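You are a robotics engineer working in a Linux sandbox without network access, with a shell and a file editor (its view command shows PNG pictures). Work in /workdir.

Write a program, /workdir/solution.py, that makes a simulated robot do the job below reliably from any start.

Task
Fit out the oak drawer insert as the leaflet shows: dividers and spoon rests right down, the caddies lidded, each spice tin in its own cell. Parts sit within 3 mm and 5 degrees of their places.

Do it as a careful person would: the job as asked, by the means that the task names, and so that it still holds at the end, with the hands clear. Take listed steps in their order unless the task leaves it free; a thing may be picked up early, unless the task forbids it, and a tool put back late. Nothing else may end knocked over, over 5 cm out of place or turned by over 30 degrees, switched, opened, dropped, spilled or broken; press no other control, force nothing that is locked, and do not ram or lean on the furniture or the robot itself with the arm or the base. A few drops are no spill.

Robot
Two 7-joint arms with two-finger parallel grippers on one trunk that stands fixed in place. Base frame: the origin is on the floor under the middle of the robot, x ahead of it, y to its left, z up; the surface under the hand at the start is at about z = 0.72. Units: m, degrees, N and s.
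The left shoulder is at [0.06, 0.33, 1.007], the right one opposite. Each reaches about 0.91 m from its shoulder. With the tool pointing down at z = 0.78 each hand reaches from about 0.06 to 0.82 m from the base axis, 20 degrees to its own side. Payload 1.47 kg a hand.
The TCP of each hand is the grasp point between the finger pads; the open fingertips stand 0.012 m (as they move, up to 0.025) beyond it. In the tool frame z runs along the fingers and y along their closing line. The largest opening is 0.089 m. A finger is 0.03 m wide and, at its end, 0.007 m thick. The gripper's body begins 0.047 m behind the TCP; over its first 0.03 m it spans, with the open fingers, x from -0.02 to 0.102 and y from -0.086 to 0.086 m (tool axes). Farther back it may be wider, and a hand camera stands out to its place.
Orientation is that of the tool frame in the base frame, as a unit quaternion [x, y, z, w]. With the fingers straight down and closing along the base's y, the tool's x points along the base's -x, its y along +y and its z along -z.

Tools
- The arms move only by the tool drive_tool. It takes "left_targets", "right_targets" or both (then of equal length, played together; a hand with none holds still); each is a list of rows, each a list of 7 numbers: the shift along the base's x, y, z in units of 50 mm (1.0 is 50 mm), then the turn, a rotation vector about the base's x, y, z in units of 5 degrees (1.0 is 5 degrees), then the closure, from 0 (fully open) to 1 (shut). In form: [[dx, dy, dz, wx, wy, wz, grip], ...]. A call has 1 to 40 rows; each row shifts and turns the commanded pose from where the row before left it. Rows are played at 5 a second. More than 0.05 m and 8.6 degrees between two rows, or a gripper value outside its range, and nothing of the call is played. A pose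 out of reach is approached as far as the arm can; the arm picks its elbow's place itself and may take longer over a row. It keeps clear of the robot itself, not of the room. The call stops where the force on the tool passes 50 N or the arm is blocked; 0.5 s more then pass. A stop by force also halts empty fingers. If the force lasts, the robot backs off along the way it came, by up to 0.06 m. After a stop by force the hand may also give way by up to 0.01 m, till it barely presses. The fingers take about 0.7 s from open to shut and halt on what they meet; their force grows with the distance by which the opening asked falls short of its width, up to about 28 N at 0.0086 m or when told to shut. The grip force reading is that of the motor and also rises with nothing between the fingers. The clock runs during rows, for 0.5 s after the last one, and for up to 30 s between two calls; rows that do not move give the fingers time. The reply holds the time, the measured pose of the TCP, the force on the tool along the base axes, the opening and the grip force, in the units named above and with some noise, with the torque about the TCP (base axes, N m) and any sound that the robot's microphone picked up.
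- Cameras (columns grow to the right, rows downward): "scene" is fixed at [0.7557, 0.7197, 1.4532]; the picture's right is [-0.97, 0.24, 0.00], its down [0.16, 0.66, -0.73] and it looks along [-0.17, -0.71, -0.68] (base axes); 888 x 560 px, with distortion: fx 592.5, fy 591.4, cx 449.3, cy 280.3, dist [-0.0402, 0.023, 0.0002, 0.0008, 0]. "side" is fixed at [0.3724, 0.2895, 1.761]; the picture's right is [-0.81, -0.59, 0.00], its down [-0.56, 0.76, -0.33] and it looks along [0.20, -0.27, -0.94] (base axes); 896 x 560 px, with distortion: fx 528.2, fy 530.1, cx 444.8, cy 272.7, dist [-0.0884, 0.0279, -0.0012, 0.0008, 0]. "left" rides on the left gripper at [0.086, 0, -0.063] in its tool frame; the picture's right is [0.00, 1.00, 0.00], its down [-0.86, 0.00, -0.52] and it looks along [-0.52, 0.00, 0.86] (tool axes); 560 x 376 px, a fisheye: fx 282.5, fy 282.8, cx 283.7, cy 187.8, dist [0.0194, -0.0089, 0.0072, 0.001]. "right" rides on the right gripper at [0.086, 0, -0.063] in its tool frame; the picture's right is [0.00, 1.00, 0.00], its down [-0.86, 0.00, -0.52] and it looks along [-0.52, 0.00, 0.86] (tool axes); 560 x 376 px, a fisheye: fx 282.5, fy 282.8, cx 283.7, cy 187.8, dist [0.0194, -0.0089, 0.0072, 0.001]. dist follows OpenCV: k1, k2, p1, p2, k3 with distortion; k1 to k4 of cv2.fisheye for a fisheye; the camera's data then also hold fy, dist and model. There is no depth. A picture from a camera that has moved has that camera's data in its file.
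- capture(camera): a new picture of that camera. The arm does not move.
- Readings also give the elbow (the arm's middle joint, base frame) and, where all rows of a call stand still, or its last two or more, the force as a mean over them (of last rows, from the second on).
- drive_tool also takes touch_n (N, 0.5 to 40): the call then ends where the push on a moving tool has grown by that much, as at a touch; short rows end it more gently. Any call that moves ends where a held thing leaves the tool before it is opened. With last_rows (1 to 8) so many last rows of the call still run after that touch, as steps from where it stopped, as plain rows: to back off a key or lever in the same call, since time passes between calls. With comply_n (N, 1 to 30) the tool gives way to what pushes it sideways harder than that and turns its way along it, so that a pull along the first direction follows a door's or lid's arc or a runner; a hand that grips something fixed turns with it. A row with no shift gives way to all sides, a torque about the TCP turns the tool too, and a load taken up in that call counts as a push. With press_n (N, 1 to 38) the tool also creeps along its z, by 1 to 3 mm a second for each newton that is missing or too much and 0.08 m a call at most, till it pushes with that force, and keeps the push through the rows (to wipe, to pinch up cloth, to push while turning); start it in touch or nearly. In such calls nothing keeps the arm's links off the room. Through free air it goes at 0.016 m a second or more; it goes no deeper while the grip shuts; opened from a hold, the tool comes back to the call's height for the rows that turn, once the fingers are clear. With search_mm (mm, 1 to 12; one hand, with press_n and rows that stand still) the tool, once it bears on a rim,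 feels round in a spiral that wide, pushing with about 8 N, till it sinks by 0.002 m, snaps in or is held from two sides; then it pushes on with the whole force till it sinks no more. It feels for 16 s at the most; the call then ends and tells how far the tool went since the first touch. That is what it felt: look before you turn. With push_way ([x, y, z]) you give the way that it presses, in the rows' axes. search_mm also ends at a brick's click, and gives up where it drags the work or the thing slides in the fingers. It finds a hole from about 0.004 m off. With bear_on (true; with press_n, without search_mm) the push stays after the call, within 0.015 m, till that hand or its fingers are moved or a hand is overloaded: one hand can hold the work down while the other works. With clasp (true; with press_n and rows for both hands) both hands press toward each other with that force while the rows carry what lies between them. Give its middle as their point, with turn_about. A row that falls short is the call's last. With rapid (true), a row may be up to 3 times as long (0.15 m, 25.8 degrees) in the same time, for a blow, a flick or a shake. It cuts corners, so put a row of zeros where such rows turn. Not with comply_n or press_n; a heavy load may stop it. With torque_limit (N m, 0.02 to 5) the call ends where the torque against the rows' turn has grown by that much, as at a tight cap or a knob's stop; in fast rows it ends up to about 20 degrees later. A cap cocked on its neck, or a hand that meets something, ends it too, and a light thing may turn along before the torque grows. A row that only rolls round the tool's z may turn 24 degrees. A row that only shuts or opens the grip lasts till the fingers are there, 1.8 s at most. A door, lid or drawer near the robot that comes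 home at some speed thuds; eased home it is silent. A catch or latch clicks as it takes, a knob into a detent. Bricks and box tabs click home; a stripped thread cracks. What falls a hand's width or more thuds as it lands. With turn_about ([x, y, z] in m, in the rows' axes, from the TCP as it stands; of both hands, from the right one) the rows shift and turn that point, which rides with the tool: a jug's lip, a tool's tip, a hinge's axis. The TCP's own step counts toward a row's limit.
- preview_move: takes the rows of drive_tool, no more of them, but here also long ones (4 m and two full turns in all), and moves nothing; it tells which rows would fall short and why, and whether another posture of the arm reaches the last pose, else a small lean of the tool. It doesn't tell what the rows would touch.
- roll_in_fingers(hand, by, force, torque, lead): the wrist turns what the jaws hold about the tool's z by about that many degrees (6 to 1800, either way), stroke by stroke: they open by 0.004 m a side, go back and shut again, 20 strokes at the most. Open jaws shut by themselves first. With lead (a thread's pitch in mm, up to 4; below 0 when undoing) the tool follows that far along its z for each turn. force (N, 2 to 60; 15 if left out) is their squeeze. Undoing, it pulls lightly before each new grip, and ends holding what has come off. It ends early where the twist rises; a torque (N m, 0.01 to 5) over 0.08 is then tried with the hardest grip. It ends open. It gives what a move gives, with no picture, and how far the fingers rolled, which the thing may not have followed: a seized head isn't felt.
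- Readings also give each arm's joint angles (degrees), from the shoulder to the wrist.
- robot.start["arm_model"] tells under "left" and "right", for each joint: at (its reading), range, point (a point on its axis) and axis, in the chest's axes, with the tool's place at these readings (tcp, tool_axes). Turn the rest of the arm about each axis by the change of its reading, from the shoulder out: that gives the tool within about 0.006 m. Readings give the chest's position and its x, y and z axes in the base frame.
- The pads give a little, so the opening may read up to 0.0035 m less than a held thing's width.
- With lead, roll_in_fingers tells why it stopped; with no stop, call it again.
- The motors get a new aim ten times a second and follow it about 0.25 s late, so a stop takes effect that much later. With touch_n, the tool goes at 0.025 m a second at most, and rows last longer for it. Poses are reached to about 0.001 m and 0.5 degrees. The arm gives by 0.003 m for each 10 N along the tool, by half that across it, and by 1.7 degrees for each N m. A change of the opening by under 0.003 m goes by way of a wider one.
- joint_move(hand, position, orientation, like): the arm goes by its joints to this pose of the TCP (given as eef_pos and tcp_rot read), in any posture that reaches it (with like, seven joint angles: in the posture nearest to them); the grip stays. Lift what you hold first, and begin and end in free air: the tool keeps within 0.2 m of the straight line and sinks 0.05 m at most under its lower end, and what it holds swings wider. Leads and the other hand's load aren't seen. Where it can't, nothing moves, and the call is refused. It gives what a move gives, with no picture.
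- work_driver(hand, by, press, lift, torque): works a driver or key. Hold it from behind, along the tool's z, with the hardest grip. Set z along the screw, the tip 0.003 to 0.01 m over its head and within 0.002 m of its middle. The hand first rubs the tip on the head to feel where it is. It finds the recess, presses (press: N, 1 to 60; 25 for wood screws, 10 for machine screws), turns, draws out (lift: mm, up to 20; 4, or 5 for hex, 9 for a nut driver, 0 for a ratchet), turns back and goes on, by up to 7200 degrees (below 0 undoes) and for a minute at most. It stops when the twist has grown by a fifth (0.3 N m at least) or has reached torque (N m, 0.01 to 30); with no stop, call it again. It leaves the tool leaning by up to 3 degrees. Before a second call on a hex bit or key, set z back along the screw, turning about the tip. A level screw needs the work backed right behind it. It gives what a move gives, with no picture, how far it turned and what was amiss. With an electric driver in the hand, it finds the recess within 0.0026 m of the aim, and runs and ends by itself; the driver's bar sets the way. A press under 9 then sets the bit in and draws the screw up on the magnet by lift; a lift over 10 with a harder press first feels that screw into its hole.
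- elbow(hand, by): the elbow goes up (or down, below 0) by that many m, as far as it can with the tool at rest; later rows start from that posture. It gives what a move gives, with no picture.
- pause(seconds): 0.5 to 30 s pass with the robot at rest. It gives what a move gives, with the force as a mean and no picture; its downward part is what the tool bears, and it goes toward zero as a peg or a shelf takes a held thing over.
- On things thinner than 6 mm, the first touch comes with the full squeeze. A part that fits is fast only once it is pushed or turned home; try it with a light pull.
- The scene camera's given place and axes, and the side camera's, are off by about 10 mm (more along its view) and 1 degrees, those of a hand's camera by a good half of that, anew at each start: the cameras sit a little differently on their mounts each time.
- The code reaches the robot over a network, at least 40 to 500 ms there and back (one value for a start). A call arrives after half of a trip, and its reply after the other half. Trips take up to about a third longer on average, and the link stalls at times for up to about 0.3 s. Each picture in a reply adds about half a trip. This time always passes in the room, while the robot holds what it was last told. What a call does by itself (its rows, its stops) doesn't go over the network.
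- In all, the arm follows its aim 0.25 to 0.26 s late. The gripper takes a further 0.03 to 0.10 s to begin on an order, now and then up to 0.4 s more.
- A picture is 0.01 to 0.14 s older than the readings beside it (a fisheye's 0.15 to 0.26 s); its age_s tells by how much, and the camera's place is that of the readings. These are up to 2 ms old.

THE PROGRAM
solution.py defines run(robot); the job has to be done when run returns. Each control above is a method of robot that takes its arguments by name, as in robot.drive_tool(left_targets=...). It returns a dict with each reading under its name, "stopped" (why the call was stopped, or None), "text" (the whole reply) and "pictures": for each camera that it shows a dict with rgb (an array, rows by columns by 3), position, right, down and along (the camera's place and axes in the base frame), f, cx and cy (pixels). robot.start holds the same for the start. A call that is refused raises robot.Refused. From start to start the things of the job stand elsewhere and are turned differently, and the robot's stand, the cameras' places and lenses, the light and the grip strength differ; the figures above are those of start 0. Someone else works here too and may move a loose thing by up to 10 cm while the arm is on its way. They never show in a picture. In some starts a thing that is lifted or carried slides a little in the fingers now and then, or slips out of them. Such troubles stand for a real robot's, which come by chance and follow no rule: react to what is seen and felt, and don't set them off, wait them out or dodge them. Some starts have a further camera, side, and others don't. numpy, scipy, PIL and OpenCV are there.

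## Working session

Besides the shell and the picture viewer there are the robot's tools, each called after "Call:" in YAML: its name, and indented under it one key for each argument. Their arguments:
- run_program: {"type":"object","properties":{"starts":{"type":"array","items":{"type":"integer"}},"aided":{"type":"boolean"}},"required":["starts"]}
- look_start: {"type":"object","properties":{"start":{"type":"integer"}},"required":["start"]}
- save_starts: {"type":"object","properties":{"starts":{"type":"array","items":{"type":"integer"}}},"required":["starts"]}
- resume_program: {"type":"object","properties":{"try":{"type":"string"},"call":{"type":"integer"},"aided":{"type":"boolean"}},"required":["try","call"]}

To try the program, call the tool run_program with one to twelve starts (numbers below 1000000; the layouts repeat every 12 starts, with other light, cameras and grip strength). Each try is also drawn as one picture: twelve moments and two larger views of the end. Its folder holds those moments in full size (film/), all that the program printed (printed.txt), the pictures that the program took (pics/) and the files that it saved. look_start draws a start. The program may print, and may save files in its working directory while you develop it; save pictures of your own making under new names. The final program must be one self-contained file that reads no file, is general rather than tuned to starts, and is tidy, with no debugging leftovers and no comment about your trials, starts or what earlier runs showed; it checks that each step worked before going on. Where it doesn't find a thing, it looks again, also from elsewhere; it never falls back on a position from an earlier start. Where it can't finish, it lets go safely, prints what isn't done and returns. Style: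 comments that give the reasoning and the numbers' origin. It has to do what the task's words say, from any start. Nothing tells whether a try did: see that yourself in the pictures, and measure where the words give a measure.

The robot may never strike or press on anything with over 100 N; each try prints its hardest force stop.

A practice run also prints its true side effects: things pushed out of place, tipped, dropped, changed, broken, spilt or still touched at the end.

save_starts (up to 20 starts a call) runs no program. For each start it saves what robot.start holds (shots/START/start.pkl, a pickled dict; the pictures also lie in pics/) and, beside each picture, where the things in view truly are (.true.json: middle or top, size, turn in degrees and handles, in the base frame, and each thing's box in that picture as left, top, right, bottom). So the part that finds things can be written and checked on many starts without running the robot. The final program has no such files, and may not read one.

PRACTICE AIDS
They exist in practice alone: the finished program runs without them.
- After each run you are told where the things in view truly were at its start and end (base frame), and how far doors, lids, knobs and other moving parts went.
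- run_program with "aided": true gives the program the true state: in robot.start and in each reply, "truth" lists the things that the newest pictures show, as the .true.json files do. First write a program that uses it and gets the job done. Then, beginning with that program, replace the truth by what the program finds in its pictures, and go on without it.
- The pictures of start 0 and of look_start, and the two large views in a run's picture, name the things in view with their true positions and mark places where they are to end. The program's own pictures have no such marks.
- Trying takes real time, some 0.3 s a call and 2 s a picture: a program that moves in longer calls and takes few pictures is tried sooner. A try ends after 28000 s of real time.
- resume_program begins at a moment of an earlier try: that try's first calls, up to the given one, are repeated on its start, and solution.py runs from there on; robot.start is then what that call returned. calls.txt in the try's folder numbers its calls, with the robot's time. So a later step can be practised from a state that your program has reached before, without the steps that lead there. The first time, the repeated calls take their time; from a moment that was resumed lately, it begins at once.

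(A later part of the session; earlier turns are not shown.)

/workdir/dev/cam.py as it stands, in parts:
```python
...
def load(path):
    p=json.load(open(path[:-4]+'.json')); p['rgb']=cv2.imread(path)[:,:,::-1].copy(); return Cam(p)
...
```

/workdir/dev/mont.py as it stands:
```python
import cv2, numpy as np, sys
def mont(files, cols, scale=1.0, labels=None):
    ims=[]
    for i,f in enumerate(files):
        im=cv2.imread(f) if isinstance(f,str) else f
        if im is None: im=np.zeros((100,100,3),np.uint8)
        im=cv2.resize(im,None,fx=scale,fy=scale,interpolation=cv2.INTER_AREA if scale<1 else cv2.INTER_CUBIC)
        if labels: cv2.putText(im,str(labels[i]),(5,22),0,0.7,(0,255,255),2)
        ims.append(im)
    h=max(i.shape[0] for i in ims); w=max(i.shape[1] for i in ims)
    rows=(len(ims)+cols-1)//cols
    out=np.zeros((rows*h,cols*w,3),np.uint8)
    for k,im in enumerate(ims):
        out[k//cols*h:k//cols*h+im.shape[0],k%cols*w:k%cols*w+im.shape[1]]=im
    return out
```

```bash
cd /workdir && cat dev/lib.py dev/t6.py; ls runs; ls runs/008_start0 runs/008_start0/film; grep -v '  >\|settle\|truth' runs/008_start3/log.txt | cut -c1-250 | head -70
```

```text
import sys,glob,pickle,json,time,os
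sys.path.insert(0,'/workdir/dev')
from mont import mont
for _f in sorted(glob.glob('/workdir/src/[1-8]*.py')): exec(compile(open(_f).read(),_f,'exec'))
def loadpic(f):
    p=json.load(open(f[:-4]+'.json')); p['rgb']=cv2.imread(f)[:,:,::-1].copy(); return p
KD={'oak drawer insert':INSERT,'long divider':LONG,'cross divider':CROSS,'spoon rest':REST,'walnut caddy':CADDY,'caddy lid':LID,**{k+' tin':v for k,v in TINS.items()}}
SH={k:v.shape for k,v in KD.items()}; KN={v.name:v for v in KD.values()}
VERB=[0]
def log(*a):
    if VERB[0]: print(*a)
def log_reply(r): pass
def delta(A, B): return np.r_[A[:3, 3] - B[:3, 3], turn_vector(A[:3, :3] @ B[:3, :3].T)].round(2).tolist()
def truth(n):
    T={}
    for f in glob.glob(f'/workdir/shots/{n%12}/pics/*.true.json'):
        for t in json.load(open(f))['things']: T[(t['name'],tuple(t['centre']))]=t
    return [Thing(SH[t['name']],pose([t['centre'][0]*1e3,t['centre'][1]*1e3,t['foot_top_z'][0]*1e3],turn(0,0,t['yaw'])),t['name']) for t in T.values()]
def survey_files(n): return [x for x in sorted(glob.glob(f'/workdir/runs/007_start{n}/pics/*.png')) if '000_' not in x]
MOUNT=pose([86.4,0,-63.6],Rotation.from_matrix(np.array([[0,1,0],[-.8563,0,-.5165],[-.5165,0,.8563]]).T).as_matrix())
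class FakeHand:
    def __init__(s,n): s.name=n; s.opening=88.9; s.mount_error=np.eye(4); s.white=np.ones(3)
def mkview(f,h,opening=88.9):
    p=loadpic(f); h.opening=opening
    h.at=pose(np.array(p['position'])*1e3,Rotation.from_matrix(np.array([p['right'],p['down'],p['along']]).T).as_matrix())@inverse(MOUNT)
    return View(p,h)
def survey(n):
    H={k:FakeHand(k) for k in ('left','right')}
    return H,[mkview(f,H['right' if 'right' in f else 'left']) for f in survey_files(n)]
def yaw(T): return np.degrees(np.arctan2(T[1,0],T[0,0]))
def show(T): return f"{T[0,3]:.2f} {T[1,3]:.2f} {T[2,3]:.2f} yaw {yaw(T):.2f} tilt {angle(T[:3,2],UP):.1f}"
def overlay(v,things,scene,k=2,gamma=0.7,crop=None):
    im=cv2.resize((np.clip(v.rgb/255,0,1)**gamma*255).astype(np.uint8)[:,:,::-1],None,fx=k,fy=k,interpolation=cv2.INTER_CUBIC); pts=[]
    for t in things:
        for e in edges_of(t,[v],scene,0):
            o,m=e.match(np.zeros(len(e.points)),1.3); pts.append(e.pixels)
            for p,mm in zip(e.pixels,m):
                cv2.circle(im,tuple(np.rint(((p+0.5)*k-0.5)*16).astype(int)),14,(0,255,0) if mm>0.5 else (0,255,255) if mm>0.2 else (255,0,255),-1,cv2.LINE_AA,4)
    if crop and pts:
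        c=(np.concatenate(pts).min(0)+np.concatenate(pts).max(0))/2*k
        im=cv2.getRectSubPix(im,(crop,crop),(float(int(c[0])),float(int(c[1]))))
    return im
def calibrated(n):
    H,V=survey(n); T,M=pickle.load(open(f'/workdir/dev/cal{n}.pkl','rb'))
    for h,m in zip(H.values(),M): h.mount_error=m
    return H,V,Thing(INSERT.shape,T,'insert')
np.set_printoptions(suppress=True,linewidth=200,legacy='1.25')
from collections import defaultdict
def edge_stats(acc,thing,views,scene,fold=(1,1,0),blur=2.0):
    """pool residuals by model edge"""
    sh=thing.shape
    for e in edges_of(thing,views,scene,2):
        o,m=e.match(np.zeros(len(e.points)),blur); loc=apply(inverse(thing.at),e.points); g=e.gain@thing.at[:3,:3]
        from scipy.spatial import cKDTree
        idx=cKDTree(sh.points).query(loc)[1]
        for i,oo,mm,gg in zip(idx,o,m,g):
            if mm<0.3: continue
            p=sh.points[i]; t=sh.tangents[i]; n=sh.normals[i]
            if sh.smooth[i]: key=('sil',round(np.hypot(*p[:2]),1)); row=[gg@unit(n.sum(0)),0]
            elif abs(np.abs(t).max()-1)>1e-9: key=('rim',round(np.hypot(*p[:2]),1),round(p[2],1)); row=[gg@n[0],gg@n[1]]
            else:
                ax=np.abs(t).argmax(); oth=[k for k in range(3) if k!=ax]; sg=np.where(np.array(fold)*(p<0),-1,1)
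                key=('xyz'[ax],)+tuple(round(p[k]*sg[k],1) for k in oth); row=[gg[k]*sg[k] for k in oth]
            acc[key].append((*row,oo))
def edge_report(acc,minn=60):
    for key in sorted(acc,key=str):
        a=np.array(acc[key])
        if len(a)<minn: continue
        w=np.ones(len(a))
        for _ in range(5):
            A=a[:,:2]*w[:,None]; x=np.linalg.solve(A.T@a[:,:2]+np.eye(2)*5,A.T@a[:,2]); r=a[:,2]-a[:,:2]@x; w=1/(1+(r/0.5)**2)
        print(key,len(a),'shift',x.round(2),'mad %.2f'%np.median(np.abs(r)))

class FakeRobot:
    class Refused(Exception): pass
    def __init__(s,n=0): s.start=pickle.load(open(f'/workdir/shots/{n}/start.pkl','rb'))
def truejob(n):
    j=Job(FakeRobot(n))
    for t in truth(n):
        p=[p for p in [j.insert]+j.parts if p.at is None and p.shape is t.shape][0]; p.at=t.at
    return j
from lib import *
for k in KD.values():
    if k.pinches: t0=time.time(); print(k.name,len(k.grips),'%.1fs'%(time.time()-t0),sorted({(round(g.tool[2,3]),round(g.contact)) for g in k.grips if g.tool[2,2]<-0.999}))
for n in map(int,sys.argv[1:]):
    j=truejob(n); out=[]
    for kind,seat in LEAFLET:
        part=min([p for p in j.parts if p.kind is kind and p.seat is None],key=lambda p: np.linalg.norm(p.middle[:2] - (300, 0)))
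        t0=time.time(); pl=j.plan(part,j.insert.at@seat); dt=time.time()-t0
        if pl is None: out.append(kind.name[:4]+' NONE'); part.at=j.insert.at@seat
        else:
            h=list(pl.holds)[-1]; t=pl.picks[h]; u=pl.place@pl.holds[h]
            out.append('%s %s %.0f %s>%d z%.0f c%.1f/%.1f %.0fs'%(kind.name[:4],h.name[0],pl.cost,h.angles(t)[0].round().astype(int).tolist(),h.angles(u)[0][0],kind.shape.high[2]-apply(pl.holds[h],[0,0,fingertip(pl.width)])[2],j.clearance([t],pl.width+2*GAP,part)[0],j.clearance([u],pl.width+2*RELEASE,part)[0],dt)); part.at=pl.place
        part.seat=seat
    print(n,' | '.join(out))
002_start0
003_start0
005_start0
005_start12
006_start0
006_start11
006_start12
006_start3
006_start5
006_start7
006_start8
006_start9
007_start0
007_start1
007_start10
007_start11
007_start2
007_start3
007_start4
007_start5
007_start6
007_start7
007_start8
007_start9
008_start0
008_start10
008_start3
runs/008_start0:
calls.txt
film
film.png
log.txt
pics
pics.pkl
printed.txt
solution.py

runs/008_start0/film:
00_0s.png
01_20s.png
02_45s.png
03_63s.png
04_83s.png
05_108s.png
06_128s.png
07_197s.png
08_233s.png
09_283s.png
10_361s.png
11_409s.png
 121.9 c90 cpu6 insert 576.3 -2.9 720.2 yaw -85.3 tilt 0.0 [array([ 2.84, -2.37,  0.61,  0.08, -0.02,  0.51]), array([ 3.22, -1.59,  2.97,  0.19,  0.53,  0.1 ])]
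 121.9 c90 cpu14 candidate long divider 0.57 791.7 -9.4 725.0 yaw -90.1 tilt 0.0
 121.9 c90 cpu14 candidate long divider 0.48 791.6 -9.4 725.0 yaw 89.9 tilt 0.0
 121.9 c90 cpu14 candidate long divider 0.46 749.6 -9.4 725.4 yaw -90.1 tilt 0.0
 121.9 c90 cpu14 candidate long divider 0.43 791.6 -78.5 724.8 yaw -90.1 tilt 0.0
 121.9 c90 cpu14 candidate long divider 0.42 791.7 7.7 725.0 yaw 89.9 tilt 0.0
 121.9 c90 cpu14 candidate long divider 0.42 791.6 -28.3 724.9 yaw 89.9 tilt 0.0
 121.9 c90 cpu14 candidate long divider 0.38 749.5 -9.5 725.4 yaw 89.9 tilt 0.0
 121.9 c90 cpu14 candidate long divider 0.27 493.0 -15.6 722.9 yaw 93.6 tilt 0.0
 121.9 c90 cpu14 candidate long divider 0.26 493.3 -13.9 724.1 yaw -86.3 tilt 0.0
 121.9 c90 cpu14 candidate long divider 0.26 493.2 -0.6 723.1 yaw 93.6 tilt 0.0
 121.9 c90 cpu18 candidate cross divider 0.65 615.0 290.6 725.7 yaw 180.0 tilt 0.0
 121.9 c90 cpu18 candidate cross divider 0.52 791.7 80.1 725.2 yaw 89.9 tilt 0.0
 121.9 c90 cpu18 candidate cross divider 0.51 615.0 246.6 725.7 yaw -180.0 tilt 0.0
 121.9 c90 cpu18 candidate cross divider 0.51 791.7 43.0 724.9 yaw 89.8 tilt 0.0
 121.9 c90 cpu18 candidate cross divider 0.48 595.4 290.6 725.7 yaw -0.0 tilt 0.0
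 121.9 c90 cpu18 candidate cross divider 0.43 749.5 42.5 725.6 yaw 89.9 tilt 0.0
 121.9 c90 cpu18 candidate cross divider 0.32 495.0 -28.7 721.7 yaw 94.1 tilt 0.0
 121.9 c90 cpu18 candidate cross divider 0.31 493.4 -9.3 722.5 yaw 94.4 tilt 0.0
 121.9 c90 cpu18 candidate cross divider 0.31 497.0 -45.3 722.4 yaw 94.4 tilt 0.0
 121.9 c90 cpu18 candidate cross divider 0.2 598.0 249.8 726.1 yaw 3.3 tilt 0.0
 121.9 c90 cpu21 candidate spoon rest 0.74 506.4 365.6 720.1 yaw 152.5 tilt 0.0
 121.9 c90 cpu21 candidate spoon rest 0.73 767.9 377.4 720.3 yaw 169.4 tilt 0.0
 121.9 c90 cpu21 candidate spoon rest 0.66 605.5 367.9 720.0 yaw 156.4 tilt 0.0
 121.9 c90 cpu21 candidate spoon rest 0.41 785.1 374.1 720.4 yaw 169.0 tilt 0.0
 121.9 c90 cpu21 candidate spoon rest 0.36 750.6 380.6 720.2 yaw 169.5 tilt 0.0
 121.9 c90 cpu21 candidate spoon rest 0.35 490.8 373.3 719.7 yaw 153.5 tilt 0.0
 121.9 c90 cpu21 candidate spoon rest 0.21 631.6 -381.1 722.5 yaw 112.4 tilt 0.0
 121.9 c90 cpu21 candidate spoon rest 0.2 657.0 -376.6 722.9 yaw 101.8 tilt 0.0
 121.9 c90 cpu21 candidate spoon rest 0.2 651.9 -389.5 719.4 yaw 18.7 tilt 0.0
 121.9 c90 cpu21 candidate spoon rest 0.17 481.8 378.1 720.2 yaw 148.2 tilt 0.0
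 121.9 c90 cpu21 candidate spoon rest 0.16 681.1 -290.6 721.1 yaw 87.4 tilt 0.0
 121.9 c90 cpu21 candidate spoon rest 0.15 691.1 -304.6 720.8 yaw 6.2 tilt 0.0
 121.9 c90 cpu21 candidate spoon rest 0.15 687.8 -287.2 719.5 yaw -1.1 tilt 0.0
 121.9 c90 cpu21 candidate spoon rest 0.14 704.1 -296.4 722.0 yaw 87.9 tilt 0.0
 121.9 c90 cpu24 candidate caddy 0.69 691.6 -290.8 719.8 yaw 89.1 tilt 0.0
 121.9 c90 cpu24 candidate caddy 0.67 646.7 -376.7 719.5 yaw 15.6 tilt 0.0
 121.9 c90 cpu24 candidate caddy 0.67 691.5 -290.6 719.9 yaw 0.0 tilt 0.0
 121.9 c90 cpu24 candidate caddy 0.67 646.7 -376.7 719.5 yaw 15.7 tilt 0.0
 121.9 c90 cpu24 candidate caddy 0.57 690.8 -290.8 720.1 yaw 85.7 tilt 0.0
 121.9 c90 cpu24 candidate caddy 0.45 647.1 -375.2 719.3 yaw 11.5 tilt 0.0
 121.9 c90 cpu24 candidate caddy 0.28 692.2 -277.0 719.5 yaw 87.6 tilt 0.0
 121.9 c90 cpu24 candidate caddy 0.26 692.0 -275.5 719.6 yaw -0.8 tilt 0.0
 121.9 c90 cpu24 candidate caddy 0.22 686.9 -291.8 719.7 yaw 16.9 tilt 0.0
 121.9 c90 cpu24 candidate caddy 0.18 689.8 -275.0 720.2 yaw 13.0 tilt 0.0
 121.9 c90 cpu27 candidate lid 0.71 742.2 -400.9 719.6 yaw 15.7 tilt 0.0
 121.9 c90 cpu27 candidate lid 0.7 742.2 -400.9 719.7 yaw 15.8 tilt 0.0
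 121.9 c90 cpu27 candidate lid 0.7 742.2 -400.9 719.7 yaw 15.4 tilt 0.0
 121.9 c90 cpu27 candidate lid 0.63 775.5 -256.2 719.9 yaw 76.5 tilt 0.0
 121.9 c90 cpu27 candidate lid 0.63 775.6 -256.3 719.9 yaw 76.7 tilt 0.0
 121.9 c90 cpu27 candidate lid 0.62 775.5 -256.2 720.0 yaw 76.0 tilt 0.0
 121.9 c90 cpu27 candidate lid 0.32 504.8 45.6 720.4 yaw 4.6 tilt 0.0
 121.9 c90 cpu27 candidate lid 0.24 562.0 50.3 720.4 yaw 4.7 tilt 0.0
 121.9 c90 cpu27 candidate lid 0.2 770.9 -275.4 719.8 yaw 76.1 tilt 0.0
 121.9 c90 cpu27 candidate lid 0.14 507.5 46.9 718.6 yaw 14.1 tilt 0.0
 121.9 c90 cpu28 candidate pepper tin 0.77 428.2 -312.7 718.5 yaw 10.5 tilt 0.0
 121.9 c90 cpu28 candidate pepper tin 0.07 644.7 -375.1 719.1 yaw 3.8 tilt 0.0
 121.9 c90 cpu28 candidate pepper tin 0.0 522.0 -274.0 720.2 yaw 11.2 tilt 0.0
 121.9 c90 cpu29 candidate paprika tin 0.65 606.6 -289.5 719.4 yaw 4.2 tilt 0.0
 121.9 c90 cpu29 candidate paprika tin 0.12 605.5 -275.4 722.5 yaw 11.3 tilt 0.0
 121.9 c90 cpu29 candidate paprika tin 0.09 589.1 -284.0 720.5 yaw 3.7 tilt 0.0
 121.9 c90 cpu29 candidate paprika tin 0.02 658.6 -272.1 719.7 yaw 11.3 tilt 0.0
 121.9 c90 cpu30 candidate thyme tin 0.66 545.8 -385.8 718.5 yaw 3.7 tilt 0.0
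 121.9 c90 cpu30 candidate thyme tin 0.39 549.1 -382.3 720.9 yaw 11.3 tilt 0.0
 121.9 c90 cpu30 candidate thyme tin 0.08 520.5 -404.2 720.1 yaw 11.2 tilt 0.0
 121.9 c90 cpu30 candidate thyme tin 0.05 548.8 -361.6 720.0 yaw 3.7 tilt 0.0
 121.9 c90 cpu31 candidate curry tin 0.64 522.0 -274.1 719.3 yaw 11.3 tilt 0.0
 121.9 c90 cpu31 candidate curry tin 0.14 524.2 -260.8 724.1 yaw 3.8 tilt 0.0
 121.9 c90 cpu31 candidate curry tin 0.07 537.6 -269.3 721.0 yaw 11.3 tilt 0.0
 121.9 c90 cpu31 ==== step 0 long divider
```

View /workdir/start0/pics/000_scene.png

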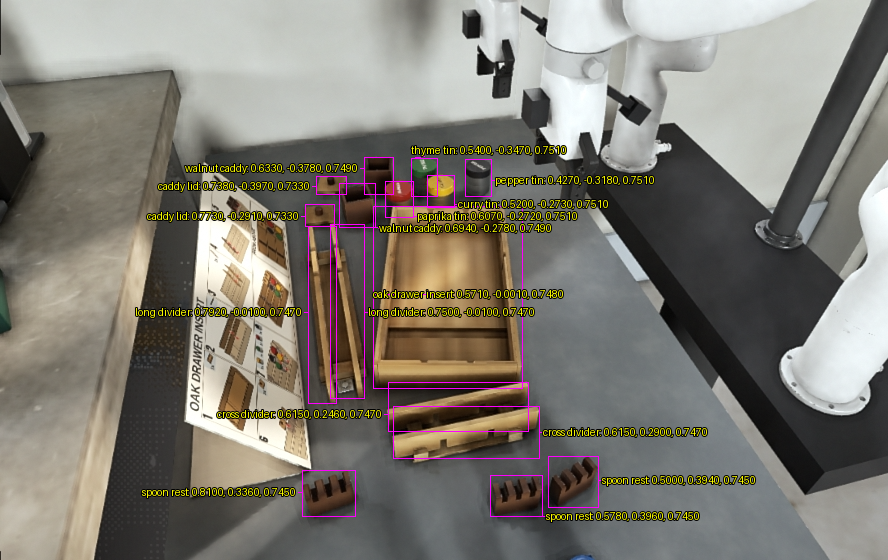

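```bash
cd /workdir && grep -v 'candidate\|truth' runs/008_start0/log.txt | sed -n '/==== step 0/,$p' | cut -c1-230 | head -130
```

```text
 131.3 c90 cpu30 ==== step 0 long divider
 131.3 c90 cpu31 plan long divider 17.8 {'left': (array([-90., -15.,  -0.]), 699, array([-162.,    0.,   49.])), 'right': (array([90., 15.,  0.]), 696, array([162.,   0.,  49.]))}
 165.3 c91 cpu31   > l [748.1, 153.3, 866.5] o88.9/0 F[0, 0, 1] j[12, 70, -81] r [750.3, -171.4, 867.3] o88.8/0 F[0, 0, -1] j[10, 71, -83]  
 166.6 c92 cpu31   > l [749.9, 152.9, 818.2] o88.9/0 F[0, 0, 0] j[12, 64, -82] r [750.4, -172.9, 818.9] o88.8/0 F[0, 0, 0] j[10, 64, -85]  
 167.7 c93 cpu31   > l [749.8, 152.8, 818.3] o88.9/0 F[0, 0, 0] j[12, 64, -82] r [750.0, -172.9, 818.4] o88.8/0 F[0, 0, 0] j[10, 64, -85]  
 169.2 c95 cpu31   > l [749.8, 152.8, 818.2] o88.9/0 F[0, 0, 1] j[12, 64, -82] r [750.1, -172.9, 818.4] o88.8/0 F[0, 0, 0] j[10, 64, -85]  
 169.2 c96 cpu31 pick fit 0.49 [0.15, 0.25, -0.03, -0.0, -0.0, 0.05]
 172.0 c97 cpu31   > l [749.8, 152.8, 818.3] o18.4/0 F[0, 0, 0] j[12, 64, -82] r [749.9, -172.9, 818.3] o17.7/0 F[0, 1, 0] j[10, 64, -84]  
 173.7 c98 cpu31   > l [749.7, 153.7, 799.2] o18.4/0 F[1, 0, 0] j[12, 63, -82] r [750.4, -170.5, 800.0] o17.7/0 F[0, 0, 0] j[10, 63, -85]  
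 173.7 c98 cpu31 settle [[0.15, -0.24, -0.16, 0.21, 0.07, -0.03], [-0.21, -0.72, -0.96, -0.19, -0.06, -0.11]]
 176.0 c99 cpu31   > l [749.0, 154.8, 775.6] o18.4/0 F[1, 0, 0] j[12, 60, -83] r [750.8, -172.0, 775.5] o17.7/0 F[1, 0, -1] j[10, 60, -85]  
 176.0 c99 cpu31 settle [[0.85, -1.34, -0.83, -0.38, -0.01, -0.02], [-0.61, 0.78, -0.74, 0.21, 0.18, -0.08]]
 177.1 c100 cpu31   > l [749.5, 153.6, 774.7] o18.4/0 F[0, -1, 0] j[12, 60, -83] r [750.5, -171.6, 775.8] o17.7/0 F[0, 0, 0] j[10, 60, -85]  
 177.1 c100 cpu31 settle [[0.35, -0.14, 0.07, 0.21, -0.09, -0.01], [-0.31, 0.38, -1.04, 0.21, 0.18, -0.08]]
 178.1 c101 cpu31   > l [749.7, 153.7, 774.9] o18.4/0 F[0, -1, 0] j[12, 60, -83] r [751.1, -170.5, 774.8] o17.7/0 F[0, 1, 0] j[10, 60, -85]  
 178.1 c101 cpu31 settle [[0.15, -0.24, -0.13, 0.21, -0.09, -0.01], [-0.91, -0.72, -0.04, 0.21, 0.18, -0.08]]
 180.0 c102 cpu31   > l [749.6, 153.8, 774.8] o7.7/28 F[0, 0, 0] j[12, 60, -83] r [750.9, -171.3, 775.1] o8.1/28 F[0, 0, 2] j[11, 60, -86]  
 182.0 c103 cpu31   > l [750.7, 154.0, 836.9] o7.7/28 F[0, 2, 0] j[10, 67, -83] r [749.7, -170.9, 837.2] o8.1/28 F[0, -1, 0] j[11, 67, -84]  
 185.1 c104 cpu31   > l [576.6, 165.7, 837.3] o7.7/28 F[0, 3, -1] j[16, 48, -99] r [498.1, -148.9, 836.2] o8.1/28 F[0, -3, 0] j[16, 32, -72]  
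 186.1 c105 cpu31   > l [577.4, 165.3, 837.2] o7.7/28 F[0, 3, -1] j[16, 48, -99] r [498.2, -148.9, 835.9] o8.1/27 F[1, -2, -1] j[16, 32, -72]  
 187.8 c107 cpu31   > l [577.7, 165.5, 837.2] o7.7/28 F[-1, 3, 0] j[16, 48, -99] r [498.5, -148.6, 835.7] o8.1/28 F[-1, -2, 0] j[16, 32, -72]  
 187.8 c108 cpu31 insert fit 0.81 [0.14, -0.06, 0.0, -0.0, 0.0, 0.03]
 189.6 c109 cpu31   > l [576.8, 165.6, 832.0] o7.7/28 F[-1, 3, -1] j[16, 47, -99] r [498.1, -148.9, 830.2] o8.1/28 F[0, -3, -1] j[16, 31, -72]  
 189.6 c109 cpu31 settle [[-0.08, -0.31, -3.25, -0.49, -0.06, -0.07], [0.58, -0.48, -1.53, 0.59, -0.33, 0.04]]
 190.7 c110 cpu31   > l [576.5, 165.1, 829.8] o7.7/28 F[0, 2, 1] j[16, 47, -99] r [498.0, -149.3, 828.4] o8.1/28 F[0, -2, -2] j[16, 31, -73]  
 190.7 c110 cpu31 settle [[0.22, 0.19, -1.05, -0.32, -0.07, 0.02], [0.68, -0.08, 0.27, 0.43, -0.31, 0.04]]
 191.9 c111 cpu31   > l [576.5, 165.0, 828.6] o7.7/28 F[1, 3, 0] j[16, 46, -99] r [499.1, -150.1, 829.0] o8.1/28 F[-1, -3, -1] j[16, 30, -73]  
 191.9 c111 cpu31 settle [[0.22, 0.29, 0.15, -0.04, 0.11, -0.25], [-0.42, 0.72, -0.33, 0.24, 0.14, -0.07]]
 192.9 c112 cpu31   > l [577.3, 165.9, 827.8] o7.7/28 F[1, 4, 1] j[16, 46, -99] r [499.4, -149.3, 828.7] o8.1/28 F[0, -4, 0] j[16, 30, -74]  
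 192.9 c112 cpu31 settle [[-0.58, -0.61, 0.95, 0.2, 0.17, -0.19], [-0.72, -0.08, -0.03, 0.0, 0.24, 0.03]]
 194.1 c113 cpu31   > l [576.6, 165.9, 828.9] o7.7/27 F[-1, 4, 0] j[16, 47, -99] r [498.4, -149.6, 829.8] o8.1/28 F[0, -3, 0] j[16, 31, -74]  
 194.1 c113 cpu31 settle [[0.12, -0.61, -0.15, 0.11, 0.1, -0.18], [0.28, 0.22, -1.13, -0.3, -0.12, -0.1]]
 195.3 c114 cpu31   > l [577.2, 166.0, 828.5] o7.7/28 F[1, 5, -1] j[16, 47, -99] r [499.3, -149.2, 828.5] o8.1/28 F[-1, -5, -1] j[16, 30, -74]  
 195.3 c114 cpu31 settle [[-0.48, -0.71, 0.25, 0.08, -0.21, -0.05], [-0.62, -0.18, 0.17, -0.46, -0.12, 0.06]]
 196.4 c115 cpu31   > l [577.0, 165.9, 828.6] o7.7/28 F[0, 4, -2] j[16, 47, -99] r [499.0, -149.2, 828.5] o8.1/28 F[-1, -3, 0] j[16, 30, -74]  
 196.4 c115 cpu31 settle [[-0.28, -0.61, 0.15, 0.08, -0.21, -0.05], [-0.32, -0.18, 0.17, -0.41, 0.21, 0.01]]
 197.4 c116 cpu31   > l [576.3, 165.5, 829.2] o7.7/28 F[1, 5, -1] j[16, 47, -99] r [498.8, -149.5, 828.8] o8.1/28 F[-1, -5, 2] j[16, 30, -74]  
 197.4 c116 cpu31 settle [[0.42, -0.21, -0.45, 0.07, -0.22, -0.14], [-0.12, 0.12, -0.13, -0.02, 0.08, 0.01]]
 202.0 c117 cpu31   > l [577.1, 164.8, 781.7] o7.7/28 F[1, 4, 0] j[16, 41, -100] r [498.4, -149.8, 782.2] o8.1/28 F[-1, -3, 1] j[16, 23, -75] stopped in row 17 (right hand): the force on the tool changed by as much as was asked; t
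 202.0 c117 cpu31 lowered stopped in row 17 (right hand): the force on the tool changed by as much as was asked; the commanded pose now lies on the row's line, as far along as the tool got 0.15 [(array([ 0.6,  3.6, -0.5]), [0.13, 
 203.7 c118 cpu31   > l [575.4, 162.0, 781.5] o13.0/0 F[0, 0, 0] j[16, 41, -101] r [498.3, -148.4, 781.5] o13.2/0 F[0, 0, 0] j[16, 23, -75]  
 206.1 c119 cpu31   > l [576.4, 161.8, 851.0] o13.0/0 F[0, 0, 0] j[17, 50, -99] r [499.5, -148.6, 852.9] o13.2/0 F[0, -1, 0] j[16, 34, -72]  
 208.4 c120 cpu31   > l [575.5, 161.9, 851.1] o88.7/0 F[0, 0, 0] j[17, 50, -99] r [499.6, -148.4, 852.8] o88.5/0 F[0, -1, -1] j[16, 35, -72]  
 209.5 c121 cpu31   > l [575.5, 161.9, 851.1] o88.7/0 F[0, 0, 0] j[17, 50, -99] r [499.6, -148.4, 852.8] o88.5/0 F[0, 0, 0] j[16, 35, -72]  
 211.0 c123 cpu31   > l [575.5, 161.9, 851.1] o88.7/0 F[-1, 0, -1] j[17, 50, -99] r [499.6, -148.4, 852.8] o88.5/0 F[0, 0, 0] j[16, 35, -72]  
 211.0 c124 cpu31 seat fit 0.9 [0.01, -0.33, 0.04, -0.18, 0.02, -0.08]
 211.0 c124 cpu31 ==== step 1 long divider
 211.0 c124 cpu31 plan long divider 30.9 {'left': (array([-91., -20.,  -6.]), 708, array([-164.,    0.,   49.])), 'right': (array([91., 20., -6.]), 706, array([164.,   0.,  49.]))}
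 212.9 c125 cpu31   > l [575.4, 162.5, 867.0] o88.7/0 F[0, 0, 1] j[18, 52, -99] r [499.9, -149.1, 866.1] o88.5/0 F[0, -1, -1] j[16, 37, -72]  
 215.9 c126 cpu31   > l [786.7, 156.1, 870.8] o88.7/0 F[0, 0, 0] j[13, 67, -85] r [787.2, -173.1, 872.4] o88.5/0 F[0, -1, 1] j[14, 68, -87]  
 218.0 c127 cpu31   > l [787.5, 153.7, 823.1] o88.7/0 F[0, 0, 1] j[13, 62, -87] r [785.5, -172.6, 820.0] o88.5/0 F[0, 0, -1] j[14, 60, -88]  
 219.8 c128 cpu31   > l [787.5, 153.7, 821.9] o88.7/0 F[0, 0, 0] j[13, 62, -87] r [785.5, -172.6, 820.0] o88.5/0 F[0, 2, 0] j[14, 60, -88]  
 221.4 c130 cpu31   > l [787.5, 153.7, 822.0] o88.7/0 F[-1, -1, 0] j[13, 62, -87] r [785.5, -172.6, 820.0] o88.5/0 F[0, 0, 0] j[14, 60, -88]  
 221.4 c131 cpu31 pick fit 0.49 [0.17, -0.14, 0.05, -0.0, -0.0, 0.03]
 224.2 c132 cpu31   > l [787.4, 153.8, 822.0] o18.2/0 F[0, 0, 1] j[14, 62, -87] r [785.5, -172.6, 820.0] o18.0/0 F[0, 0, 0] j[14, 60, -88]  
 225.9 c133 cpu31   > l [785.8, 153.8, 802.2] o18.2/0 F[0, 0, 0] j[13, 59, -87] r [786.3, -172.0, 802.3] o18.0/0 F[0, 0, -1] j[14, 59, -89]  
 225.9 c133 cpu31 settle [[1.05, 0.67, 0.32, -0.29, -0.03, 0.28], [0.73, -1.0, 0.22, 0.04, 0.07, -0.29]]
 228.3 c134 cpu32   > l [787.8, 154.7, 775.3] o18.2/0 F[0, 0, 1] j[14, 57, -88] r [787.7, -171.7, 776.1] o18.0/0 F[1, 0, 0] j[14, 57, -89]  
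 228.3 c134 cpu32 settle [[-0.95, -0.23, -1.3, 0.08, -0.08, -0.02], [-0.67, -1.3, -2.11, 0.09, 0.03, 0.36]]
 229.4 c135 cpu32   > l [786.2, 155.0, 773.5] o18.2/0 F[0, 0, -1] j[14, 57, -88] r [786.7, -173.0, 774.1] o18.0/0 F[0, 1, 0] j[14, 56, -90]  
 229.4 c135 cpu32 settle [[0.65, -0.53, 0.5, -0.01, -0.02, -0.12], [0.33, -0.0, -0.11, -0.46, 0.05, -0.24]]
 231.3 c136 cpu32   > l [787.0, 154.9, 774.2] o7.9/28 F[1, 0, 0] j[14, 57, -88] r [786.9, -173.1, 774.5] o8.2/28 F[1, 0, 1] j[14, 56, -90]  
 233.1 c137 cpu32   > l [787.9, 155.2, 811.8] o7.9/27 F[0, -1, -2] j[13, 76, -84] r [788.9, -173.7, 811.4] o8.2/28 F[1, 2, 0] j[14, 78, -86]  
 234.1 c138 cpu32   > l [787.4, 155.1, 815.1] o7.9/28 F[1, -3, -1] j[14, 74, -84] r [788.5, -173.6, 815.7] o8.2/28 F[0, 2, 0] j[14, 77, -86]  
 234.1 c138 cpu32 MISHAP a move didn't arrive (out of reach)
 236.4 c139 cpu32   > l [787.6, 155.8, 815.2] o88.6/0 F[0, 0, 0] j[14, 74, -84] r [789.3, -174.4, 815.9] o88.8/0 F[0, 0, 0] j[14, 77, -86]  
 237.8 c140 cpu32   > l [785.8, 155.5, 850.2] o88.6/0 F[0, 0, -1] j[16, 81, -82] r [789.3, -174.4, 815.9] o88.8/0 F[0, 0, 0] j[14, 77, -86]  
 241.3 c141 cpu32   > l [399.9, 340.4, 970.4] o88.6/0 F[0, 0, 0] j[0, 64, -2] r [789.1, -174.6, 816.1] o88.8/0 F[0, 0, 0] j[14, 78, -86]  
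 242.8 c142 cpu32   > l [400.1, 340.1, 970.2] o88.6/0 F[0, 0, 0] j[0, 64, -2] r [786.5, -174.9, 851.0] o88.8/0 F[0, 0, 0] j[15, 80, -84]  
 247.2 c143 cpu32   > l [400.1, 340.2, 970.2] o88.6/0 F[-1, 0, 0] j[0, 64, -2] r [649.7, -9.5, 900.2] o88.8/0 F[-2, 0, 1] j[-14, 33, 41]  
 248.3 c144 cpu32   > l [400.1, 340.1, 970.3] o88.6/0 F[0, -1, 0] j[0, 64, -2] r [649.7, -9.7, 900.1] o88.8/0 F[0, 0, 0] j[-14, 33, 41]  
 250.1 c146 cpu32   > l [399.9, 340.2, 970.1] o88.6/0 F[0, 0, 0] j[0, 64, -2] r [710.7, 50.4, 901.7] o88.8/0 F[0, 0, 1] j[-15, 58, 42]  
 251.2 c147 cpu32   > l [399.8, 339.8, 970.1] o88.6/0 F[0, 1, 0] j[0, 64, -2] r [709.8, 51.3, 900.1] o88.8/0 F[0, 1, -1] j[-15, 58, 42]  
 254.1 c149 cpu32   > l [400.0, 339.8, 970.4] o88.6/0 F[0, 1, 0] j[0, 64, -2] r [710.9, -67.4, 898.8] o88.8/0 F[0, 0, 0] j[-2, 26, 22]  
 256.0 c150 cpu32   > l [400.0, 339.8, 970.4] o88.6/0 F[1, -1, 0] j[0, 64, -2] r [711.2, -70.0, 899.0] o88.8/0 F[0, 0, 1] j[-2, 26, 21]  
 257.9 c152 cpu32   > l [399.9, 340.3, 970.5] o88.6/0 F[0, 0, 1] j[0, 64, -2] r [750.8, -8.4, 899.9] o88.8/0 F[-1, 1, -1] j[-9, 44, 32]  
 259.0 c153 cpu32   > l [400.0, 339.7, 970.4] o88.6/0 F[-1, 0, 0] j[0, 64, -2] r [750.9, -8.8, 900.0] o88.8/0 F[0, 0, -1] j[-9, 44, 32]  
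 267.7 c155 cpu37   > l [399.9, 339.8, 970.4] o88.6/0 F[1, -1, 0] j[0, 64, -2] r [399.9, -340.7, 970.3] o88.8/0 F[-1, 0, 1] j[0, 64, -2]  
 269.2 c156 cpu37   > l [420.9, 329.3, 930.1] o88.6/0 F[0, 0, 0] j[1, 33, -1] r [400.1, -340.3, 970.4] o88.8/0 F[0, 0, 0] j[0, 64, -2]  
 270.2 c157 cpu37   > l [420.9, 329.3, 930.1] o88.6/0 F[0, -1, 0] j[1, 33, -1] r [400.0, -340.3, 970.4] o88.8/0 F[0, 0, 0] j[0, 64, -2]  
 272.6 c159 cpu37   > l [580.1, 392.3, 910.3] o88.6/0 F[0, 0, 0] j[-6, 19, -15] r [400.0, -340.4, 970.4] o88.8/0 F[-1, 0, 0] j[0, 64, -2]  
 273.7 c160 cpu37   > l [580.6, 392.4, 910.6] o88.6/0 F[1, -1, 0] j[-6, 19, -15] r [400.0, -340.3, 970.4] o88.8/0 F[0, 0, 0] j[0, 64, -2]  
 276.6 c162 cpu37   > l [719.0, 348.1, 912.3] o88.6/0 F[0, -1, 0] j[-5, 19, -7] r [400.1, -340.3, 970.4] o88.8/0 F[0, 0, 0] j[0, 64, -2]  
 278.4 c163 cpu37   > l [718.7, 347.2, 911.1] o88.6/0 F[0, 0, 0] j[-5, 19, -7] r [400.0, -340.3, 970.4] o88.8/0 F[0, 1, 1] j[0, 64, -2]  
 281.4 c165 cpu37   > l [721.0, 182.7, 910.6] o88.6/0 F[0, 0, 0] j[-14, 22, 20] r [400.0, -340.3, 970.4] o88.8/0 F[1, 1, 1] j[0, 64, -2]  
 283.1 c166 cpu37   > l [720.6, 181.0, 910.5] o88.6/0 F[0, 0, 0] j[-14, 22, 20] r [399.9, -340.4, 970.4] o88.8/0 F[0, -1, 0] j[0, 64, -2]  
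 286.1 c168 cpu37   > l [689.6, 31.0, 911.2] o88.6/0 F[0, 0, 0] j[-8, 19, 28] r [400.0, -340.4, 970.5] o88.8/0 F[0, 0, 1] j[0, 64, -2]  
 287.9 c169 cpu37   > l [689.6, 30.1, 910.0] o88.6/0 F[0, 0, 0] j[-8, 19, 28] r [399.9, -340.4, 970.4] o88.8/0 F[-1, 1, -1] j[0, 64, -2]  
 290.4 c171 cpu37   > l [558.1, 189.6, 911.3] o88.6/0 F[0, 1, 0] j[-18, 21, 32] r [400.1, -340.0, 970.4] o88.8/0 F[0, 0, 0] j[0, 64, -2]  
 291.5 c172 cpu37   > l [558.3, 189.1, 911.0] o88.6/0 F[0, 0, 0] j[-18, 21, 32] r [400.0, -340.1, 970.5] o88.8/0 F[0, -1, -1] j[0, 64, -2]  
 294.5 c174 cpu37   > l [540.3, 21.4, 928.9] o88.6/0 F[-1, 0, 1] j[-8, 33, 54] r [400.0, -340.1, 970.5] o88.8/0 F[0, 0, 1] j[0, 64, -2]  
 296.3 c175 cpu37   > l [539.6, 20.1, 929.0] o88.6/0 F[0, 1, 0] j[-8, 33, 54] r [400.0, -340.1, 970.5] o88.8/0 F[0, 0, 0] j[0, 64, -2]  
 298.5 c177 cpu37   > l [450.5, 123.3, 891.6] o88.6/0 F[1, 0, -1] j[-10, 37, 36] r [400.1, -340.1, 970.4] o88.8/0 F[0, 0, 0] j[0, 64, -2]  
 299.6 c178 cpu37   > l [450.8, 123.1, 891.7] o88.6/0 F[0, 0, 0] j[-10, 38, 36] r [400.0, -340.1, 970.5] o88.8/0 F[0, 0, 1] j[0, 64, -2]  
 302.1 c180 cpu37   > l [399.6, 340.1, 970.4] o88.6/0 F[1, 0, 0] j[0, 64, -2] r [400.1, -339.9, 970.5] o88.8/0 F[0, 0, -1] j[0, 64, -2]  
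 303.6 c181 cpu37   > l [399.9, 339.7, 970.3] o88.6/0 F[1, 0, -1] j[0, 65, -2] r [419.2, -329.9, 929.5] o88.8/0 F[0, 0, -1] j[1, 33, 0]  
 304.7 c182 cpu37   > l [399.8, 339.7, 970.3] o88.6/0 F[0, 0, 0] j[0, 64, -2] r [419.3, -329.9, 929.8] o88.8/0 F[-1, 0, 0] j[1, 33, 0]  
 306.9 c184 cpu37   > l [399.8, 339.7, 970.2] o88.6/0 F[0, -1, 0] j[0, 64, -2] r [578.7, -391.2, 911.2] o88.8/0 F[0, 1, 0] j[-7, 19, -14]  
 307.9 c185 cpu37   > l [399.9, 339.7, 970.3] o88.6/0 F[0, -1, 0] j[0, 64, -2] r [578.8, -391.2, 911.1] o88.8/0 F[0, 0, 0] j[-7, 19, -14]  
 310.3 c187 cpu37   > l [399.8, 339.9, 970.3] o88.6/0 F[0, 0, -1] j[0, 64, -2] r [722.2, -349.7, 908.6] o88.8/0 F[0, 0, 0] j[-5, 19, -8]  
 311.3 c188 cpu37   > l [399.9, 339.7, 970.3] o88.6/0 F[0, 1, 1] j[0, 64, -2] r [721.7, -350.1, 908.8] o88.8/0 F[1, 0, 1] j[-5, 19, -8]  
 313.6 c190 cpu37   > l [399.8, 339.9, 970.3] o88.6/0 F[0, 0, 0] j[0, 64, -2] r [721.0, -179.2, 913.3] o88.8/0 F[0, 1, 0] j[-14, 22, 18]  
 314.6 c191 cpu37   > l [399.8, 339.9, 970.3] o88.6/0 F[0, 0, -1] j[0, 65, -2] r [721.2, -179.3, 913.7] o88.8/0 F[0, 0, 0] j[-14, 22, 18]  
 317.1 c193 cpu37   > l [399.8, 339.7, 970.4] o88.6/0 F[0, 0, 0] j[0, 65, -2] r [687.5, -31.0, 909.1] o88.8/0 F[0, 0, 0] j[-10, 19, 29]  
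 318.1 c194 cpu37   > l [399.7, 339.9, 970.3] o88.6/0 F[0, 1, -1] j[0, 65, -2] r [686.5, -29.2, 909.2] o88.8/0 F[0, 0, 0] j[-10, 19, 29]  
 321.4 c196 cpu38   > l [399.9, 339.8, 970.3] o88.6/0 F[1, 0, 1] j[0, 64, -2] r [564.8, -188.9, 909.3] o88.8/0 F[1, 0, 1] j[-19, 21, 31]  
 323.2 c197 cpu38   > l [399.9, 339.7, 970.3] o88.6/0 F[1, 0, 0] j[0, 64, -2] r [563.9, -190.2, 908.6] o88.8/0 F[0, -1, 0] j[-19, 20, 31]  
 325.4 c199 cpu38   > l [399.9, 339.6, 970.4] o88.6/0 F[0, 0, 0] j[0, 64, -2] r [537.4, -20.6, 931.5] o88.8/0 F[1, -1, 1] j[-10, 34, 55]  
 326.4 c200 cpu38   > l [399.8, 339.7, 970.3] o88.6/0 F[0, 1, -1] j[0, 64, -2] r [536.5, -20.3, 931.1] o88.8/0 F[0, 1, -1] j[-10, 33, 54]  
 328.6 c202 cpu38   > l [400.0, 339.7, 970.2] o88.6/0 F[1, 1, 0] j[0, 65, -2] r [452.2, -122.8, 889.8] o88.8/0 F[0, -1, 0] j[-11, 38, 37]  
 329.7 c203 cpu38   > l [399.8, 339.6, 970.3] o88.6/0 F[1, 0, -1] j[0, 64, -2] r [452.2, -122.6, 890.1] o88.8/0 F[0, 0, 0] j[-11, 38, 37]  
 340.0 c205 cpu45   > l [399.9, 339.9, 970.1] o88.6/0 F[0, 0, 0] j[0, 65, -2] r [400.0, -340.1, 970.6] o88.8/0 F[0, -1, 0] j[0, 64, -2]  
 341.4 c206 cpu45   > l [418.4, 329.5, 931.2] o88.6/0 F[0, 0, 0] j[1, 34, 0] r [399.9, -340.1, 970.6] o88.8/0 F[0, 0, -1] j[0, 65, -2]  
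 342.5 c207 cpu45   > l [418.9, 330.0, 931.3] o88.6/0 F[-1, -1, 0] j[1, 33, 0] r [400.0, -340.1, 970.6] o88.8/0 F[0, 0, 1] j[0, 65, -2]  
 344.8 c209 cpu45   > l [581.2, 390.8, 911.3] o88.6/0 F[1, 0, 0] j[-7, 19, -15] r [400.0, -340.1, 970.5] o88.8/0 F[0, 0, -1] j[0, 65, -2]  
 345.9 c210 cpu45   > l [580.3, 390.4, 911.5] o88.6/0 F[0, 0, 0] j[-7, 19, -15] r [400.0, -340.1, 970.5] o88.8/0 F[1, 1, 1] j[0, 65, -2]  
 348.3 c212 cpu45   > l [721.4, 350.2, 906.9] o88.6/0 F[0, 0, 0] j[-5, 18, -8] r [400.0, -340.2, 970.5] o88.8/0 F[0, -1, 0] j[0, 65, -2]  
 349.3 c213 cpu45   > l [721.1, 350.6, 907.1] o88.6/0 F[-1, 0, 1] j[-5, 18, -8] r [400.0, -340.1, 970.5] o88.8/0 F[0, 0, 0] j[0, 65, -2]  
 352.3 c215 cpu45   > l [717.0, 180.5, 910.9] o88.6/0 F[0, 0, 0] j[-14, 21, 19] r [400.0, -340.0, 970.6] o88.8/0 F[0, 0, 0] j[0, 65, -2]  
 354.1 c216 cpu45   > l [716.8, 179.3, 910.9] o88.6/0 F[0, -1, -1] j[-14, 21, 19] r [400.0, -340.1, 970.5] o88.8/0 F[0, 1, 0] j[0, 65, -2]  
 356.3 c218 cpu45   > l [693.8, 31.2, 911.1] o88.6/0 F[1, 0, 0] j[-9, 21, 27] r [400.0, -340.1, 970.5] o88.8/0 F[1, 0, 0] j[0, 65, -2]  
 357.4 c219 cpu46   > l [692.4, 29.7, 912.1] o88.6/0 F[0, 0, 0] j[-9, 20, 27] r [399.9, -340.2, 970.6] o88.8/0 F[0, 0, 1] j[0, 65, -2]  
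 360.6 c221 cpu46   > l [562.1, 188.0, 910.7] o88.6/0 F[-1, 1, 0] j[-20, 21, 32] r [400.0, -340.0, 970.3] o88.8/0 F[-1, 0, 0] j[0, 65, -2]  
 362.4 c222 cpu46   > l [561.1, 188.1, 911.0] o88.6/0 F[0, 0, 0] j[-20, 21, 32] r [400.0, -339.9, 970.3] o88.8/0 F[1, 0, 0] j[0, 65, -2]  
 364.6 c224 cpu46   > l [540.4, 22.3, 928.4] o88.6/0 F[1, 0, 0] j[-10, 34, 54] r [400.1, -339.9, 970.3] o88.8/0 F[0, 0, 0] j[0, 65, -2]  
 365.7 c225 cpu46   > l [539.2, 21.9, 928.5] o88.6/0 F[0, 0, 0] j[-10, 33, 54] r [400.0, -339.9, 970.3] o88.8/0 F[0, 0, -1] j[0, 65, -2]  
 367.9 c227 cpu46   > l [449.1, 120.3, 889.1] o88.6/0 F[1, 0, 0] j[-11, 37, 37] r [400.0, -340.0, 970.3] o88.8/0 F[0, 0, 0] j[0, 65, -2]  
 369.0 c228 cpu46   > l [449.5, 120.2, 889.4] o88.6/0 F[0, 0, 0] j[-11, 38, 37] r [400.0, -339.9, 970.4] o88.8/0 F[0, -1, -1] j[0, 65, -2]  
 371.6 c230 cpu46   > l [399.6, 340.1, 970.9] o88.6/0 F[0, 0, 0] j[0, 64, -2] r [400.1, -339.7, 970.3] o88.8/0 F[0, 0, 1] j[0, 65, -2]  
 373.2 c231 cpu46   > l [399.9, 339.7, 969.8] o88.6/0 F[0, 0, 0] j[0, 64, -2] r [420.8, -330.0, 931.5] o88.8/0 F[0, 0, 0] j[1, 33, 0]  
```

```bash
cd /workdir && python3 - <<'E'
import pickle,numpy as np
s=pickle.load(open('shots/0/start.pkl','rb'))
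print(s.keys())
import pprint; pprint.pprint(s['arm_model']['left'],width=200)
print(s['left_joint angles'])
for n in range(0,12,2):
    s=pickle.load(open(f'shots/{n}/start.pkl','rb')); print(s['chest position'],s['chest axes'])
E
ls view | head -50
```

```text
dict_keys(['stopped', 'text', 't', 'left_eef_pos', 'left_tcp_rot', 'left_wrist_force', 'left_moment', 'left_opening', 'left_finger_force', 'left_joint angles', 'left_elbow', 'right_eef_pos', 'right_tcp_rot', 'right_wrist_force', 'right_moment', 'right_opening', 'right_finger_force', 'right_joint angles', 'right_elbow', 'chest position', 'chest axes', 'pictures', 'arm_model'])
{'at': [31.97, -6.48, -2.63, 113.2, -0.31, 73.28, -150.53],
 'axis': [[0.0, 0.0, -1.0], [0.5294, 0.8484, 0.0], [0.0958, -0.0598, -0.9936], [0.4902, 0.8716, -0.0052], [-0.834, 0.4708, 0.2878], [0.4916, 0.8708, 0.0], [0.0, 0.0, 1.0]],
 'point': [[0.06, 0.33, 0.0], [0.06, 0.33, 0.0], [0.0319, 0.3475, 0.2911], [0.0774, 0.322, 0.297], [0.3827, 0.1501, 0.2727], [0.3827, 0.1501, 0.2727], [0.4489, 0.1128, 0.1757]],
 'range': [[-175.0, 175.0], [-116.0, 118.0], [-175.0, 175.0], [-3.0, 181.0], [-175.0, 175.0], [-95.0, 178.0], [-175.0, 175.0]],
 'slides': [False, False, False, False, False, False, False],
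 'tcp': [0.4489, 0.1128, 0.0259],
 'tool_axes': [[-1.0, -0.0005, 0.0001], [-0.0005, 1.0, 0.0], [0.0, 0.0, -1.0]]}
[32.0, -6.5, -2.6, 113.2, -0.3, 73.3, -150.5]
[0.0, 0.0, 1.007] [[1.0, 0.0004, 0.0], [-0.0004, 1.0, 0.0], [0.0, 0.0, 1.0]]
[-0.0, 0.0001, 1.007] [[1.0, 0.0004, 0.0], [-0.0004, 1.0, 0.0], [0.0, 0.0, 1.0]]
[-0.0002, -0.0, 1.0069] [[1.0, 0.0004, 0.0], [-0.0004, 1.0, 0.0], [0.0, 0.0, 1.0]]
[0.0, -0.0001, 1.007] [[1.0, 0.0, 0.0], [0.0, 1.0, 0.0], [0.0, 0.0, 1.0]]
[-0.0, 0.0, 1.0071] [[1.0, 0.0004, 0.0], [-0.0004, 1.0, 0.0], [0.0, 0.0, 1.0]]
[-0.0, 0.0, 1.0072] [[1.0, 0.0004, 0.0], [-0.0004, 1.0, 0.0], [0.0, 0.0, 1.0]]
a.png
b.png
leaf_005_right.png
leaf_009_right.png
leaf_016_left.png
```

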